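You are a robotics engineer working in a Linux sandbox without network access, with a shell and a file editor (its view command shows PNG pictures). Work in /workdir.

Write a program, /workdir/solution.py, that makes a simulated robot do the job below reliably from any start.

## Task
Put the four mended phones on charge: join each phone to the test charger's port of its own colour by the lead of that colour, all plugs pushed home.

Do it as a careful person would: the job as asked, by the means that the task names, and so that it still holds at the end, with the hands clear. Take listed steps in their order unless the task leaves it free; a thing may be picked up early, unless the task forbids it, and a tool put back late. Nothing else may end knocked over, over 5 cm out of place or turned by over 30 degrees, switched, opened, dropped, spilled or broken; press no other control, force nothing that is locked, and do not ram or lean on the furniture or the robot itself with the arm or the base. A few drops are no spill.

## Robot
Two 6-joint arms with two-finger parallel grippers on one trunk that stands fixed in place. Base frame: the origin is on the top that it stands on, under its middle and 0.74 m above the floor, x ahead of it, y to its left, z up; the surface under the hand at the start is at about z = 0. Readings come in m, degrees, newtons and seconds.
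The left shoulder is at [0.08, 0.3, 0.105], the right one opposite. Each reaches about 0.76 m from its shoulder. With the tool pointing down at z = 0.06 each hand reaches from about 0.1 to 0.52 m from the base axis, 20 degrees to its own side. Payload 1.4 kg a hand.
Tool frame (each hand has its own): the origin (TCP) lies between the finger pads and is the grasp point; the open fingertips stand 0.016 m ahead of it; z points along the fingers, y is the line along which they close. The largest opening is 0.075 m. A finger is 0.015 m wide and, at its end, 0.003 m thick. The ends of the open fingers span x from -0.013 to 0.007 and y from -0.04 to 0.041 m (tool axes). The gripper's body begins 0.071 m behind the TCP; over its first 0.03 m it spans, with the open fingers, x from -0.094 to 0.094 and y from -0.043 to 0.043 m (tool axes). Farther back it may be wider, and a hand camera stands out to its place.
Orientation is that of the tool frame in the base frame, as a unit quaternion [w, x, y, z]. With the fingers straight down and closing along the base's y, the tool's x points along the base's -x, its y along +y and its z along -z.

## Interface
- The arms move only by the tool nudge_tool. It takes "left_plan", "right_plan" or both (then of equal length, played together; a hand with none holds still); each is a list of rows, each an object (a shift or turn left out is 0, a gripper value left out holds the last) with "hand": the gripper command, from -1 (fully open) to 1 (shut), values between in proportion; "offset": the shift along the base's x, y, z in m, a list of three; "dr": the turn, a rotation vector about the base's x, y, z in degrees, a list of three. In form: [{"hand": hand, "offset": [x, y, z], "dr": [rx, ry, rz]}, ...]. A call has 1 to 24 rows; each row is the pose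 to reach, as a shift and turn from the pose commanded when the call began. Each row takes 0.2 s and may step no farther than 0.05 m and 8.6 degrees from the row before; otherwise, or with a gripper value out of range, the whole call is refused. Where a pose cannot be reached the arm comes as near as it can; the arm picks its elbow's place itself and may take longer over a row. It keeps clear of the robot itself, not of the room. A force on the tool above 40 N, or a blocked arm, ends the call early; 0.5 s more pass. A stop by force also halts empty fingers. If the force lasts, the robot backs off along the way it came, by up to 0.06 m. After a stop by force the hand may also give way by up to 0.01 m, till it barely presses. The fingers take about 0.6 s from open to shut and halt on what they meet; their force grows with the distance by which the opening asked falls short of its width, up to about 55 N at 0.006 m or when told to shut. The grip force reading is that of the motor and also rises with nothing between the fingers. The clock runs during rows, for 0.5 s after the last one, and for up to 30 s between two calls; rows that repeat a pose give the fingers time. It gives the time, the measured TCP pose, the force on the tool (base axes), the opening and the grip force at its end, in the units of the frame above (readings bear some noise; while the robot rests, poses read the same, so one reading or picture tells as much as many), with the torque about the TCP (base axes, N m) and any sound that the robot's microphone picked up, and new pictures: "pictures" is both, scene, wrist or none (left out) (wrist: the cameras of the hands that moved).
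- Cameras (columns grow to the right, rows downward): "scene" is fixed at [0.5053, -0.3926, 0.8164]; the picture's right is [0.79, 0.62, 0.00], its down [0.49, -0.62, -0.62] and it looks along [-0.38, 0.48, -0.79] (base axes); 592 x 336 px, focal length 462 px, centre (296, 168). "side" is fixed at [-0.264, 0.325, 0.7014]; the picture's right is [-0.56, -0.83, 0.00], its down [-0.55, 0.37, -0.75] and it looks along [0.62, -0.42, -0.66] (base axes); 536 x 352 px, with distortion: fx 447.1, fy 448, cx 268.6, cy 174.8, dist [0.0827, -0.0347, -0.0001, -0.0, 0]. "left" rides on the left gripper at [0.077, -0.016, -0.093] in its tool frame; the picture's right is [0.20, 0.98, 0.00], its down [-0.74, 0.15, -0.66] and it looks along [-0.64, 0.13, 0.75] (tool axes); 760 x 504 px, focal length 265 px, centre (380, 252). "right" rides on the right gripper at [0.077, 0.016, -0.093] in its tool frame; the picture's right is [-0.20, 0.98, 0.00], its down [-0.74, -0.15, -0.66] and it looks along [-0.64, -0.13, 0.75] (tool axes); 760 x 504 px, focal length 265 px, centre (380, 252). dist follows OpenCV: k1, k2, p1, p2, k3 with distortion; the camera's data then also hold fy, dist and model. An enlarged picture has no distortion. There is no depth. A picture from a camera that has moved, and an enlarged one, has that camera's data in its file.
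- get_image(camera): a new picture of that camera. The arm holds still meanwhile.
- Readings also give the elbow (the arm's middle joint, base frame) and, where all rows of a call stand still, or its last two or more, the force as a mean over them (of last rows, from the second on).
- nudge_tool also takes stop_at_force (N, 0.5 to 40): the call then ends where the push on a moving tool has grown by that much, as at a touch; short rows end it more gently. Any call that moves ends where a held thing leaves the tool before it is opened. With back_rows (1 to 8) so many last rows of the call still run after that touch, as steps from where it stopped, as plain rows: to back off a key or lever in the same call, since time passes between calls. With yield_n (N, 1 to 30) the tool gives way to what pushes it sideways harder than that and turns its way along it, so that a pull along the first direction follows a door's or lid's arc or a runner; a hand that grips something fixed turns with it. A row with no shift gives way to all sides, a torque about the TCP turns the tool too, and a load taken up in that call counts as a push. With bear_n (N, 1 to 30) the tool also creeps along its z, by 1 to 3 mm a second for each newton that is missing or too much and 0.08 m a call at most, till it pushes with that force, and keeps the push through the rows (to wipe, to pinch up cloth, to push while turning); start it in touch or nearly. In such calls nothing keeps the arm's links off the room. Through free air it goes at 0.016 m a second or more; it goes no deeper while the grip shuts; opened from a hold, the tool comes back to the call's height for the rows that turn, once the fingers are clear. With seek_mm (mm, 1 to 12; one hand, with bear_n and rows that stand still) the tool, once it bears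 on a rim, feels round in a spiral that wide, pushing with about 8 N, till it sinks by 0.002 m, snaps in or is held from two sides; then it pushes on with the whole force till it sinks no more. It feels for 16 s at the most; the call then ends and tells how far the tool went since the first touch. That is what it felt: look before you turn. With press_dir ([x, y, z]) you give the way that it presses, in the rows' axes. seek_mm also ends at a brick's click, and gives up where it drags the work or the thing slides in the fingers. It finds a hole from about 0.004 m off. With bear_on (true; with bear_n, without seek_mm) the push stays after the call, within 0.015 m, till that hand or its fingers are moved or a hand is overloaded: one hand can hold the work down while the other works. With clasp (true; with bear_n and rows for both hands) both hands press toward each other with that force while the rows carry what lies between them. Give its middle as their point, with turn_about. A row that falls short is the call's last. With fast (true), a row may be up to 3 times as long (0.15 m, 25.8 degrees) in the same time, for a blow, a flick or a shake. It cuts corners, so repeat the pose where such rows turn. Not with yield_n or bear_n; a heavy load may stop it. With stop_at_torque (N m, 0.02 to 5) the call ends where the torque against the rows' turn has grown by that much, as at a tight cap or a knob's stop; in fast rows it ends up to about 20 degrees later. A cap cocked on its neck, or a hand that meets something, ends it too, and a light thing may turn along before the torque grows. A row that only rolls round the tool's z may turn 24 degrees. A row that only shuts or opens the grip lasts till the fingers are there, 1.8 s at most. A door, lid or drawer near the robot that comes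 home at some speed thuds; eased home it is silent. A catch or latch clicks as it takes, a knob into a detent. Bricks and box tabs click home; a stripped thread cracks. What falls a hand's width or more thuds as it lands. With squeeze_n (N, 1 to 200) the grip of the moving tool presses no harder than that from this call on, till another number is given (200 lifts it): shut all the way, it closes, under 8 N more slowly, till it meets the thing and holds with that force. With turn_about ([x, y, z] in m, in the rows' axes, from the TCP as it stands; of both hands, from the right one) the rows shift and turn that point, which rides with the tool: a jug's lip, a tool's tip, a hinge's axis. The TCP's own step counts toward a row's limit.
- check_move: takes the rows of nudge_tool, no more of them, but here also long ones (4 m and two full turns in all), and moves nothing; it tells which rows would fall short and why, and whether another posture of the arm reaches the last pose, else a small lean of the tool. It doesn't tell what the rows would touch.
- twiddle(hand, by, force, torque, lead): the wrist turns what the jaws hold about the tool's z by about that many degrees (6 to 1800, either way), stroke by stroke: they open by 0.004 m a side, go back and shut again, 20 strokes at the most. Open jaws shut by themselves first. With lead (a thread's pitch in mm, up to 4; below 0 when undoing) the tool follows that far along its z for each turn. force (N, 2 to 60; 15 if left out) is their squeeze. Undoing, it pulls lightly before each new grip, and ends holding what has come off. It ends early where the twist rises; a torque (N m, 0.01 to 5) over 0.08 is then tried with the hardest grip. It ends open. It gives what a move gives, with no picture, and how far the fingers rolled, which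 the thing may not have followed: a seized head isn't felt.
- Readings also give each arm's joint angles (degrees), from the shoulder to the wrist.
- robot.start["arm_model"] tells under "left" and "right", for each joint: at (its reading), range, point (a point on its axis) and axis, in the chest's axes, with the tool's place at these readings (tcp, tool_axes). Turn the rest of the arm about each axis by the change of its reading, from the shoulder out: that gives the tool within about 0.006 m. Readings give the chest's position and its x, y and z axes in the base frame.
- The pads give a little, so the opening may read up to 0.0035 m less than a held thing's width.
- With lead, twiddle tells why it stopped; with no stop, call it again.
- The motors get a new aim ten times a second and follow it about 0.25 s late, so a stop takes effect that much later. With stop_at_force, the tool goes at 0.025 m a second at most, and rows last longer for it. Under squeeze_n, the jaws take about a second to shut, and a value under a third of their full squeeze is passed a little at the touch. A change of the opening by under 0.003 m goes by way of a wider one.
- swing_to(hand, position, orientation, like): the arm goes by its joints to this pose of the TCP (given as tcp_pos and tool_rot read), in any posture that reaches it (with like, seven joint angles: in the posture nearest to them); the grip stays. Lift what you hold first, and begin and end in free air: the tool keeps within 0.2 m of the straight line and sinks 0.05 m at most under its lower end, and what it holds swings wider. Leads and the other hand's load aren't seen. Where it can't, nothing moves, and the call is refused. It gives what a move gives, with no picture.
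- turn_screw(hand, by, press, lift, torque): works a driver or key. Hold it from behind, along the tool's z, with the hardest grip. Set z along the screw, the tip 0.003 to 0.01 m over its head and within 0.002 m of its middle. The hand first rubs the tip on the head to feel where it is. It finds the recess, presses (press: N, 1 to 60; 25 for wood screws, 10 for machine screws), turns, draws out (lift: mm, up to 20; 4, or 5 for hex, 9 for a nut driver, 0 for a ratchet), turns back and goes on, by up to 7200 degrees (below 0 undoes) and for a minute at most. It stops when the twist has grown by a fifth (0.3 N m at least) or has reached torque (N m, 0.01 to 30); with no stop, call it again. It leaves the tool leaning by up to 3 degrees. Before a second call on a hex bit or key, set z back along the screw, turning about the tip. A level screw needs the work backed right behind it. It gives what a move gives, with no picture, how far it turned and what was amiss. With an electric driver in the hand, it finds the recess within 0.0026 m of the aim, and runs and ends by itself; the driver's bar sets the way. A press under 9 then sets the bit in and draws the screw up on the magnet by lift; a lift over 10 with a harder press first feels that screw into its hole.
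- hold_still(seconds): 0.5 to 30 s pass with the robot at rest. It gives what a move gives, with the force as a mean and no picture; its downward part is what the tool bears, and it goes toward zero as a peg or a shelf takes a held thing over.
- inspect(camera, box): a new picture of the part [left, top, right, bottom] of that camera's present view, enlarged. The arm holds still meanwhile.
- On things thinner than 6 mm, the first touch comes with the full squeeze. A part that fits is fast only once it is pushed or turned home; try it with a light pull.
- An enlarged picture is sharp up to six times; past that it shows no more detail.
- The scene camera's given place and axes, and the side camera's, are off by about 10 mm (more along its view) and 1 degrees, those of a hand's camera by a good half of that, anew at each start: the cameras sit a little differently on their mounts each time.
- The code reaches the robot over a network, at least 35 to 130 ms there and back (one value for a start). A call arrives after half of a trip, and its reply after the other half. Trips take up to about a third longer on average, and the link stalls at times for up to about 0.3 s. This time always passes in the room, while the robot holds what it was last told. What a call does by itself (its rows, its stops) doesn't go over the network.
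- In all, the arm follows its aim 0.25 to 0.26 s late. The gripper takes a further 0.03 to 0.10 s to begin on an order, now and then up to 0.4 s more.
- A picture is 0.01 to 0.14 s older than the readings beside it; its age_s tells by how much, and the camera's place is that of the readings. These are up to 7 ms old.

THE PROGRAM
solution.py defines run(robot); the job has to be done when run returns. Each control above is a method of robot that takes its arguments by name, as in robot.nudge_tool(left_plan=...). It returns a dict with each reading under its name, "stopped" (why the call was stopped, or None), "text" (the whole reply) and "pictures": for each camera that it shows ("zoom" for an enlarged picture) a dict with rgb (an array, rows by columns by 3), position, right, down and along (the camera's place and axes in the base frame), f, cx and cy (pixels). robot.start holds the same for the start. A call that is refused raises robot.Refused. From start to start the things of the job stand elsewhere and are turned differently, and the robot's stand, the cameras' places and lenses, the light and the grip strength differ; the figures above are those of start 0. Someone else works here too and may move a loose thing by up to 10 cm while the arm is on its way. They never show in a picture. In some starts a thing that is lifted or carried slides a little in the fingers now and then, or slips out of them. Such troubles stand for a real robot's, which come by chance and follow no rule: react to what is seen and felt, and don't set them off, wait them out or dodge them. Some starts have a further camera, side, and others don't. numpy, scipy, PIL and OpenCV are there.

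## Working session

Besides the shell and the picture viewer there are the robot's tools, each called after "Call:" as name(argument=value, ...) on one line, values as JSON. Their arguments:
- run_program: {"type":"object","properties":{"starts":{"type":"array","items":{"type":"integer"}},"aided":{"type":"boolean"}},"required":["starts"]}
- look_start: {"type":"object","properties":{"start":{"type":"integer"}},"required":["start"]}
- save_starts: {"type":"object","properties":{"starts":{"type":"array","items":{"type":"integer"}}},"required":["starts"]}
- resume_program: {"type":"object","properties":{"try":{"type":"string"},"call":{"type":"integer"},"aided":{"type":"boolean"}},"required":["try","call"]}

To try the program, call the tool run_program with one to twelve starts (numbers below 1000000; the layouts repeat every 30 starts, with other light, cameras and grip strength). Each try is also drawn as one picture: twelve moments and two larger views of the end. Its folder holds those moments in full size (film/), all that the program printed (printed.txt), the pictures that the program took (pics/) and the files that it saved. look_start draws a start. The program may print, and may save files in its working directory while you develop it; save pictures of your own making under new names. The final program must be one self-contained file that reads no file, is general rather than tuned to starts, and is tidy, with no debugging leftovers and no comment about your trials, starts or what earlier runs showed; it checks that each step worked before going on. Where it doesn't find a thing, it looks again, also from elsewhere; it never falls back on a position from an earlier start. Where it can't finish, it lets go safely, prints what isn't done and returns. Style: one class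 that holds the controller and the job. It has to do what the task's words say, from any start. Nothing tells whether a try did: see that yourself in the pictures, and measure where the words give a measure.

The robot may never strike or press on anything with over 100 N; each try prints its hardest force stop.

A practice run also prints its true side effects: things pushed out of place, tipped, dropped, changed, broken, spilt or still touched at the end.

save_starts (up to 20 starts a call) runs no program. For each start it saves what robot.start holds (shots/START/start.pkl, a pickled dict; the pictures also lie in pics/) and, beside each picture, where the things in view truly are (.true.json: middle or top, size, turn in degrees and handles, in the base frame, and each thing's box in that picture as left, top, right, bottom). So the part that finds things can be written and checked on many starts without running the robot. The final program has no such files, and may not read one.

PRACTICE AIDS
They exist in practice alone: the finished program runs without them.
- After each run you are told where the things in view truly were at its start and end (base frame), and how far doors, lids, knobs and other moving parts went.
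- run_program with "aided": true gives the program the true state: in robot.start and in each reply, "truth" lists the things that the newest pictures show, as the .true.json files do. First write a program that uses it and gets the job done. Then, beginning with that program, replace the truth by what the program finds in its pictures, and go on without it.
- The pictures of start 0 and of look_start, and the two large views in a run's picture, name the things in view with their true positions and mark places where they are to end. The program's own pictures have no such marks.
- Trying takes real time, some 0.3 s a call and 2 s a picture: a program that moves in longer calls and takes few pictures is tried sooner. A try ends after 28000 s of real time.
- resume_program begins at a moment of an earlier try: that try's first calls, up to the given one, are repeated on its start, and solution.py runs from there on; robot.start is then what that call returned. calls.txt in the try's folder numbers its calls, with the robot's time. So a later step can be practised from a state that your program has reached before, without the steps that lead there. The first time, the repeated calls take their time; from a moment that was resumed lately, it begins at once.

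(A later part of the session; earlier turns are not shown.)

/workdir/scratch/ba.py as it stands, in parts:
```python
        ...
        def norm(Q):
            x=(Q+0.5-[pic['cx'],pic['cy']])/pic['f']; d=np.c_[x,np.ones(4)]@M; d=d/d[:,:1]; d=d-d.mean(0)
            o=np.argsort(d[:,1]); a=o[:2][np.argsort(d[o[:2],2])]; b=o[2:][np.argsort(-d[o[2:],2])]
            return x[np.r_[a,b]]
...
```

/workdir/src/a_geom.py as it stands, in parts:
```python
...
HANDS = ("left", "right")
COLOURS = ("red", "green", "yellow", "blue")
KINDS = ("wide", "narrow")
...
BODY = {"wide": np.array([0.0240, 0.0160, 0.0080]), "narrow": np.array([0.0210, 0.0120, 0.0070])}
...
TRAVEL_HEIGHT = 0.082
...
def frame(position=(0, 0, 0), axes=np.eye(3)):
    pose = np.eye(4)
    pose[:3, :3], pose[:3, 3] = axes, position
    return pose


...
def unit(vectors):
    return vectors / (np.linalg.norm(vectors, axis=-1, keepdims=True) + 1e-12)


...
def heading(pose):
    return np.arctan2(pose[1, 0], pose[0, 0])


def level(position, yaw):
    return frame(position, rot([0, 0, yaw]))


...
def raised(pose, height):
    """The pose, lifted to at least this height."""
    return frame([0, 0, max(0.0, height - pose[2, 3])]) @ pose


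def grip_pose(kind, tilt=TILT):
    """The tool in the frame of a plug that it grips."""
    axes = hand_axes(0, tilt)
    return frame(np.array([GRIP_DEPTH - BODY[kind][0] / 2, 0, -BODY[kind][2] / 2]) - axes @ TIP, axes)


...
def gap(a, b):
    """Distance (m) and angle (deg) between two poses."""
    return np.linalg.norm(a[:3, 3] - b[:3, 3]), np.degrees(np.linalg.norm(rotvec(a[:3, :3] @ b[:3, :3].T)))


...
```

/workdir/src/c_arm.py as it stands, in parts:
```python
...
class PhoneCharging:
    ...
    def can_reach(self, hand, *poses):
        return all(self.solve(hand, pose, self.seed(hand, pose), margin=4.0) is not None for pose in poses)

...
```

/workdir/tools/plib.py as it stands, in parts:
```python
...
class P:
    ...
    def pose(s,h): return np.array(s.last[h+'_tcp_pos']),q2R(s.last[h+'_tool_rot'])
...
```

View /workdir/scratch/a.png

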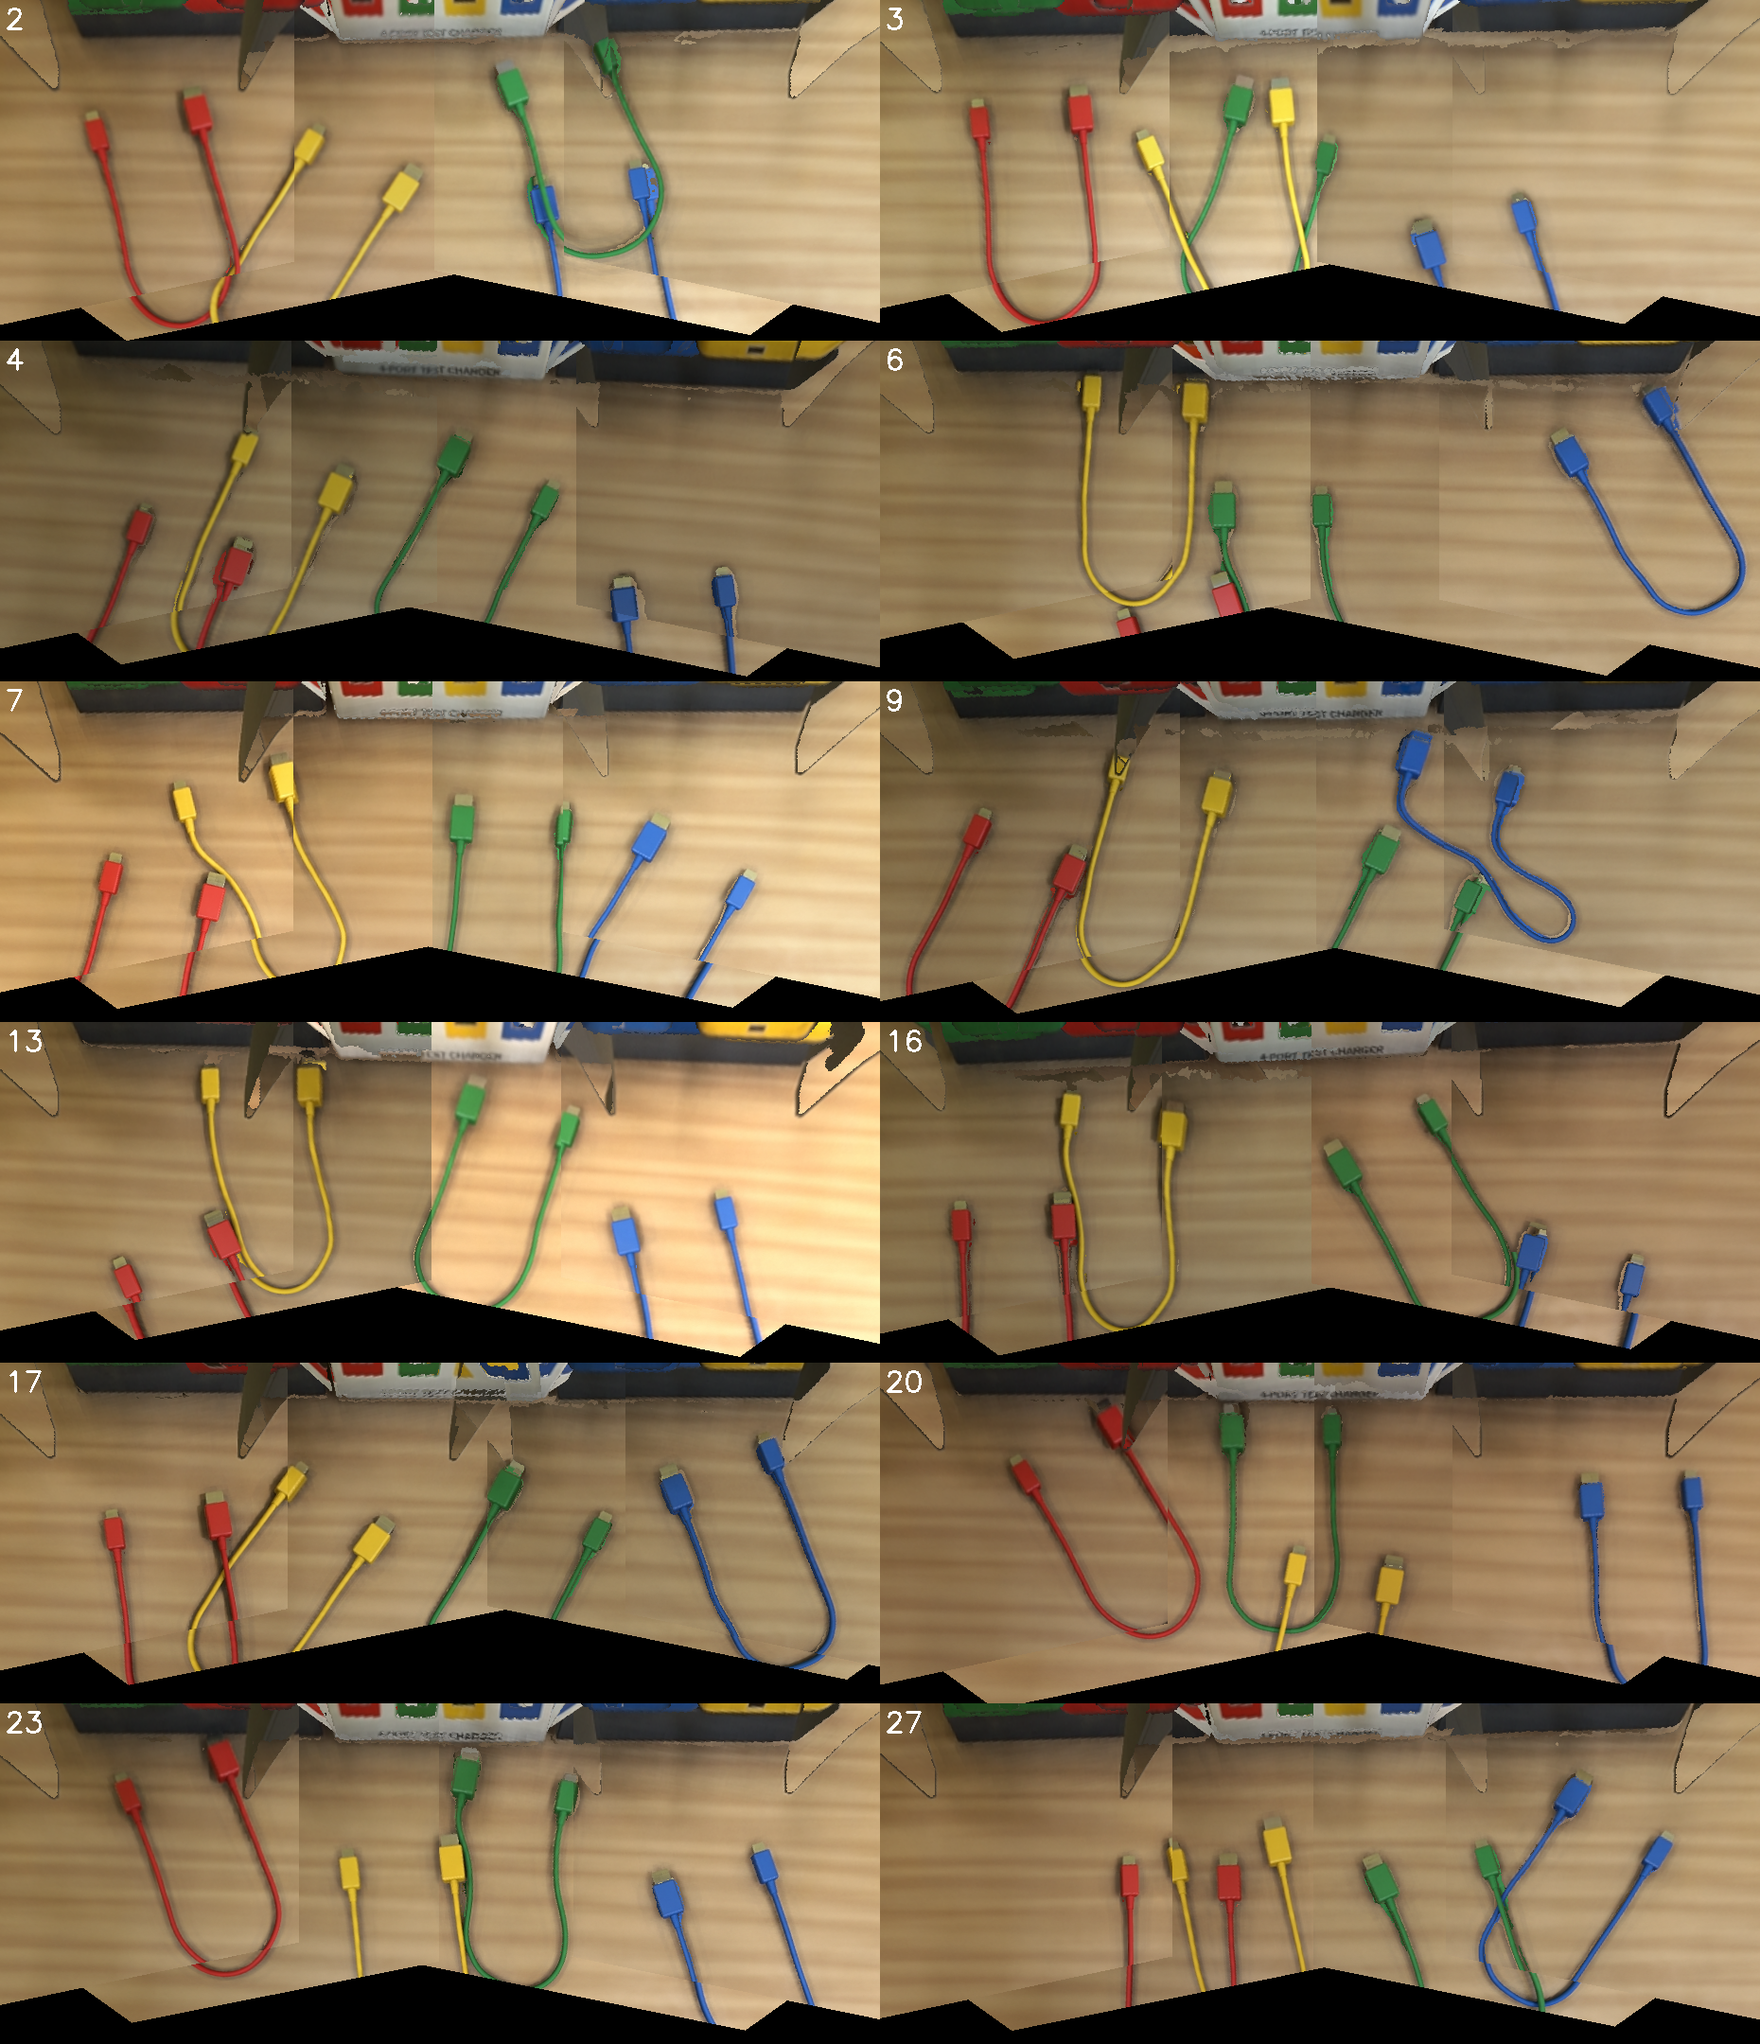

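```bash
cd /workdir; cat > src/a_plan.py <<'E'


# ---------------------------------------------------------------- the leads on the table

def partner_of(name):
    return name[0], KINDS[name[1] == "wide"]


def lead_shape(first, second):
    """Plan view of a lead between two plug poses: points from the middle of one plug to that of the other."""
    ends = [pose[:2, 3] - 0.011 * pose[:2, 0] for pose in (first, second)]
    t, reach = np.linspace(0, 1, 36)[:, None], np.arange(0.02, 0.25, 0.005)[:, None, None]
    curves = ((1 - t) ** 3 * ends[0] + 3 * t * (1 - t) ** 2 * (ends[0] - reach * first[:2, 0])
              + 3 * t ** 2 * (1 - t) * (ends[1] - reach * second[:2, 0]) + t ** 3 * ends[1])
    lengths = np.linalg.norm(np.diff(curves, axis=1), axis=2).sum(1)
    return np.vstack([first[:2, 3], curves[np.abs(lengths - CABLE_LENGTH).argmin()], second[:2, 3]])


def lead_obstacle(poses, seated):
    """A lead as discs (x, y, radius) for the fingers to keep out of; it hangs high near a plug that is plugged in."""
    points = lead_shape(*poses)
    run = np.r_[0, np.cumsum(np.linalg.norm(np.diff(points, axis=0), axis=1))]
    radius = np.full(len(points), 0.008)
    for high, along in zip(seated, (run, run[-1] - run)):
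        if high:
            radius = np.maximum(radius, np.interp(along, [0.02, 0.04, 0.13], [0.017, 0.012, 0.008]))
    return np.c_[points, radius]


def hindrance(plug, kind, discs):
    """How much discs are in the way of the fingers that come for a plug, from 0 to 1."""
    if not len(discs):
        return 0.0
    grip = plug[:2, 3] + np.array([[-0.014], [-0.006], [0.002]]) * plug[:2, 0]
    room = (np.linalg.norm(grip[:, None] - discs[:, :2], axis=2) - discs[:, 2]).min() - BODY[kind][1] / 2
    return float(np.interp(room, [0.0, 0.006, 0.011, 0.025], [1.0, 0.8, 0.08, 0.0]))


def towed(plug, partner):
    """Where a loose plug ends up when its partner is taken to a pose."""
    offset = plug[:2, 3] - partner[:2, 3]
    excess = max(0.0, np.linalg.norm(offset) - TETHER)
    turn = np.sign(offset[1]) * min(0.8, 9 * excess)
    return level(plug[:3, 3] - np.r_[unit(offset) * excess, 0], heading(plug) + turn)


@lru_cache(maxsize=None)
def orders_of(names):
    """All orders of plugging in that take a lead's wide plug first.

    For each order, plug and lead: which of that lead's plugs (wide 1, narrow 2) go in before this plug does.
    """
    ranks = np.array([rank for rank in permutations(range(len(names)))
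                      if all(rank[k] > rank[names.index(partner_of(name))] for k, name in enumerate(names)
                             if name[1] == "narrow" and partner_of(name) in names)])
    before = np.zeros(ranks.shape + (len(COLOURS),), int)
    for k, (colour, kind) in enumerate(names):
        before[..., COLOURS.index(colour)] += (ranks[:, [k]] < ranks) * (1 + KINDS.index(kind))
    return before
E
cat > src/e_plan.py <<'E'

    # ------------------------------------------------------------ choosing the next move

    def seat(self, name):
        """Pose of a plug that is pushed home."""
        return self.ports[name] @ frame([-BODY[name[1]][0] / 2, 0, 0])

    def takers(self, name, plug):
        """The hands that can grip a plug at this pose, the nearer one first."""
        key = name[1], plug.round(3).tobytes()
        if key not in self.reach:
            grip = plug @ grip_pose(name[1])
            self.reach[key] = [hand for hand in HANDS[::1 if plug[1, 3] > 0 else -1]
                               if self.can_reach(hand, grip, raised(grip, TRAVEL_HEIGHT))]
        return self.reach[key]

    def pluggers(self, name, plug):
        """The hands that reach both a plug at this pose and its port, the best one first."""
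        hands = set(self.takers(name, plug)) & set(self.takers(name, frame([0.025, 0, 0]) @ self.seat(name)))
        return sorted(hands, key=lambda hand: -self.arms[hand]["side"] * (plug[1, 3] + 2 * self.ports[name][1, 3]))

    def obstacle(self, colour, loose, seated):
        """A lead as discs, given the poses of the loose plugs and the names of those plugged in.

        As long as the lead lies as it was seen, the pictures tell; otherwise its shape is reckoned.
        """
        names = [(colour, kind) for kind in KINDS]
        high = [name in seated for name in names]
        unmoved = all(name in self.done if name in seated else loose.get(name) is self.plugs.get(name) for name in names)
        seen = np.c_[TABLE[self.cables[colour]][:, :2], np.zeros(self.cables[colour].sum())]
        if unmoved and not any(high):
            return seen
        poses = [self.seat(name) if name in seated else loose.get(name) for name in names]
        if any(pose is None for pose in poses):
            return seen
        if high.count(True) == 1:
            poses[high[0]] = towed(poses[high[0]], poses[high[1]])
        discs = lead_obstacle(poses, high)
        return np.vstack([seen, discs[discs[:, 2] > 0.0095]]) if unmoved else discs

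    def hindrances(self, name, plug, loose, seated):
        """How much each lead is in the way of the fingers that come for a plug at this pose."""
        costs = []
        for colour in COLOURS:
            if colour != name[0]:
                discs = self.obstacle(colour, loose, seated)
            elif partner_of(name) in seated:
                discs = lead_obstacle([self.seat(partner_of(name)), plug], [True, False])[:8]
            else:
                discs = np.array([[*loose[key][:2, 3], 0.008] for key in loose if key == partner_of(name)])
            costs.append(hindrance(plug, name[1], discs))
        return np.array(costs)

    def handicap(self, name, loose, seated):
        """What speaks against plugging a plug in now, apart from things that lie on it."""
        cost = 0.0 if self.pluggers(name, loose[name]) else 3.0
        y = self.ports[name][1, 3]
        for colour in COLOURS:
            ends = [self.ports[colour, kind][1, 3] for kind in KINDS if (colour, kind) in seated]
            cost += 3.0 * (len(ends) == 2 and min(ends) < y < max(ends))
        partner = loose.get(partner_of(name))
        if partner is not None and partner_of(name) not in seated:
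            apart = (partner[1, 3] - y) * self.sides[partner_of(name)]
            cost += np.interp(apart, [0.01, 0.035], [3.0, 0.0])
            cost += 6.0 * gap(partner, towed(partner, self.seat(name)))[0]
        return cost

    def outlook(self, loose, seated):
        """The trouble that lies ahead if the loose plugs are plugged in from where they are, in the best order."""
        names = tuple(sorted(loose))
        if not names:
            return 0.0
        table = np.zeros((len(names), len(COLOURS), 4))
        for state in range(4):
            then = seated | {name for name in names if state & (1 + KINDS.index(name[1]))}
            leads = {colour: self.obstacle(colour, loose, then) for colour in COLOURS}
            for k, name in enumerate(names):
                plug, partner = loose[name], partner_of(name)
                if name[1] == "narrow" and partner in names:
                    plug = towed(plug, self.seat(partner))
                for c, colour in enumerate(COLOURS):
                    ends = [self.ports[colour, kind][1, 3] for kind in KINDS if (colour, kind) in then]
                    if colour != name[0]:
                        table[k, c, state] = hindrance(plug, name[1], leads[colour]) * (2.5, 3.0, 5.0)[len(ends)]
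                        table[k, c, state] += 3.0 * (len(ends) == 2 and min(ends) < self.ports[name][1, 3] < max(ends))
                    elif name not in then:
                        own = {key for key in then if key[0] == colour}
                        table[k, c, state] = self.own_cost(name, plug, loose, own)
        before = orders_of(names)
        return table[np.arange(len(names))[:, None], np.arange(len(COLOURS)), before].sum((1, 2)).min()
E
echo draft
```

```text
draft
```

```bash
cd /workdir; cat > tools/ins.py <<'E'
import sys,glob,re,numpy as np
np.set_printoptions(precision=1,suppress=True,linewidth=170)
def vec(l): return np.array([float(x) for x in re.findall(r'\[([^\]|]*)\]',l.split(']',1)[1])[0].split()])
rows=[]
for run in sys.argv[2:]:
  for f in sorted(glob.glob(f'/workdir/runs/{run}*/log.txt')):
    last={}
    for l in open(f):
        w=l.split()
        if len(w)<2: continue
        if w[1] in('touch','rest','down','nose','gate'): last[w[1]]=vec(l)
        if w[1]=='press': last['F']=float(w[2])
        if w[1]=='TRY':
            ok='True' in l; r=(f.split('/')[-2][9:],l.split(']')[0].split('|')[1],w[2][0],w[3][2:-2],w[4][1],ok,dict(last)); rows.append(r)
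            if sys.argv[1]=='v' or (sys.argv[1]=='f' and not ok): print(*r[:6],l.split(') (')[1].split(')')[0],'down',last['down'],'gate',last.get('gate',last.get('nose')),'touch',last['touch'],'rest',last['rest'],last['F'])
for h in 'lr':
  for k in 'wn':
    s=[r[6] for r in rows if r[2]==h and r[4]==k and r[5]]
    if s: print(h,k,len(s),'of',len([r for r in rows if r[2]==h and r[4]==k]),*[f"{n} {np.mean([x[n] for x in s],0)}±{np.std([x[n] for x in s],0)}" for n in ('down','touch','rest')],'F',np.bincount([int((x['F']-13)/3) for x in s]))
E
python3 tools/ins.py v 021 | grep -v "green n False"
```

```text
1 74 l yellow w True 0, 0.0005 down [-0.5  0.5  1.1] gate [-4.6 -0.5  3.2] touch [ 2.6 -0.9  0.7] rest [11.2 -0.2  1.2] 13.0
1 109 l green w True 0, 0.0005 down [0.  1.6 1.9] gate [-5.3 -1.4  2.9] touch [ 4.  -1.1 -1.4] rest [12.8 -1.7 -0.6] 13.0
1 150 l red w True 0, 0.0005 down [-1.2 -2.6  0.2] gate [-5.3 -0.6  3.1] touch [ 3.6 -1.  -0.8] rest [12.2 -0.7  0.9] 13.0
1 177 l red n True 0, 0.0005 down [ 0.2 -0.7 -0.4] gate [-5.1 -0.3  3.2] touch [-0.7 -1.4  1.8] rest [ 5.  -0.8  2.2] 13.0
1 377 r yellow n True 0, 0.0005 down [-0.6  1.1  2.1] gate [-5.7  1.1  2.6] touch [-2.4  1.8  2.4] rest [3.  2.4 2.3] 13.0
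14 58 l yellow w True 0, 0.0005 down [-1.5 -1.4  1. ] gate [-6.1 -0.3  3.3] touch [ 2.6 -0.1 -0.1] rest [11.4 -0.   0.4] 13.0
14 128 l red w True 0, 0.0005 down [-1.8  0.4  0.7] gate [-4.2 -0.7  2.6] touch [ 4.  -1.5  0. ] rest [13.2 -0.3  0.1] 13.0
14 155 l red n True 0, 0.0005 down [-0.8  1.3 -0.3] gate [-5.2 -0.2  3.1] touch [-1.   0.4 -1. ] rest [ 4.9 -0.6 -0.7] 13.0
14 184 l green n True 0, 0.0005 down [-1.3 -0.1  0.9] gate [-4.5 -1.   3.1] touch [ 1.2 -1.2 -0.2] rest [ 8.  -0.9 -0.1] 13.0
14 265 r yellow n True 0, 0.0005 down [0.5 1.8 2. ] gate [-5.6  1.   3.5] touch [-2.   1.7  2.5] rest [3.5 0.7 2.8] 13.0
22 64 l yellow w True 0, 0.0005 down [-2.  -0.7  0.6] gate [-4.8 -0.1  2.2] touch [ 0.8 -0.6  1.5] rest [ 9.3 -0.9  1.8] 13.0
22 114 r green w False 0, 0.0005 down [1.6 0.1 1.5] gate [-4.1  0.   2.8] touch [ 3.9  1.7 -0.8] rest [ 5.   1.8 -1. ] 19.0
22 134 r green w False 0, 0.002 down [1.6 0.1 1.5] gate [-4.2  3.9  6.2] touch [4.5 0.4 4.6] rest [5.  0.  5.8] 19.0
22 150 r green w True 0, -0.001 down [1.6 0.1 1.5] gate [-5.7 -0.4  2.3] touch [ 4.5  0.2 -1.4] rest [13.9 -0.1 -1. ] 13.0
22 196 l red w True 0, 0.0005 down [-2.6 -3.   1. ] gate [-4.6 -0.2  2.3] touch [4.4 0.3 0.3] rest [12.5 -0.1  0.5] 13.0
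22 223 l red n True 0, 0.0005 down [ 0.9  1.9 -0.8] gate [-4.2 -0.5  2.3] touch [-1.2 -2.2  1.2] rest [ 4.5 -1.1  1.7] 13.0
8 64 l yellow w True 0, 0.0005 down [-2.1 -1.4  0.9] gate [-4.8  0.1  3. ] touch [ 2.5 -0.4  2.6] rest [11.6  0.   0.3] 13.0
8 133 l red w True 0, 0.0005 down [-0.9 -0.1  1. ] gate [-5.3 -0.4  2.9] touch [ 3.7 -1.1 -1.5] rest [11.1 -1.7 -1.2] 13.0
8 158 l red n True 0, 0.0005 down [-1.1  0.3 -0.6] gate [-5.8 -0.9  3.6] touch [-0.4 -0.9 -0.4] rest [5.4 0.1 0.1] 13.0
8 192 l green n True 0, 0.0005 down [-2.5 -0.5  1.9] gate [-4.2 -1.8  3. ] touch [2.9 0.3 0.1] rest [10.3 -0.8  0.1] 13.0
8 222 r blue w True 0, 0.0005 down [-1.6  0.5  0.7] gate [-4.6  1.5  3.2] touch [ 3.   0.2 -0.8] rest [12.  -0.1 -0.2] 13.0
8 255 r blue n False 0, 0.0005 down [ 2.2 -0.2  0.6] gate [-5.2  1.   4.8] touch [-0.1  1.  -2. ] rest [-0.5  1.  -2.5] 19.0
8 275 r blue n False 0, 0.002 down [ 2.2 -0.2  0.6] gate [-6.   3.4  1.7] touch [-0.2  2.4 -1.3] rest [-0.6  2.4 -1.7] 19.0
8 287 r blue n True 0, -0.001 down [ 2.2 -0.2  0.6] gate [-4.7  1.2  1. ] touch [ 0.3  1.2 -1. ] rest [ 6.6  0.2 -0.5] 13.0
l w 9 of 9 down [-1.4 -0.7  0.9]±[0.8 1.4 0.4] touch [ 3.1 -0.7  0.1]±[1.1 0.5 1.3] rest [11.7 -0.6  0.4]±[1.1 0.6 0.8] F [9]
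l n 6 of 13 down [-0.8  0.4  0.1]±[1.1 0.9 1. ] touch [ 0.1 -0.9  0.2]±[1.4 0.9 1. ] rest [ 6.4 -0.7  0.6]±[2.1 0.4 1. ] F [6]
r w 2 of 4 down [-0.   0.3  1.1]±[1.6 0.2 0.4] touch [ 3.8  0.2 -1.1]±[0.7 0.  0.3] rest [13.  -0.1 -0.6]±[1.  0.  0.4] F [2]
r n 3 of 5 down [0.7 0.9 1.6]±[1.2 0.8 0.7] touch [-1.4  1.6  1.3]±[1.2 0.3 1.6] rest [4.3 1.1 1.5]±[1.6 0.9 1.4] F [3]
```

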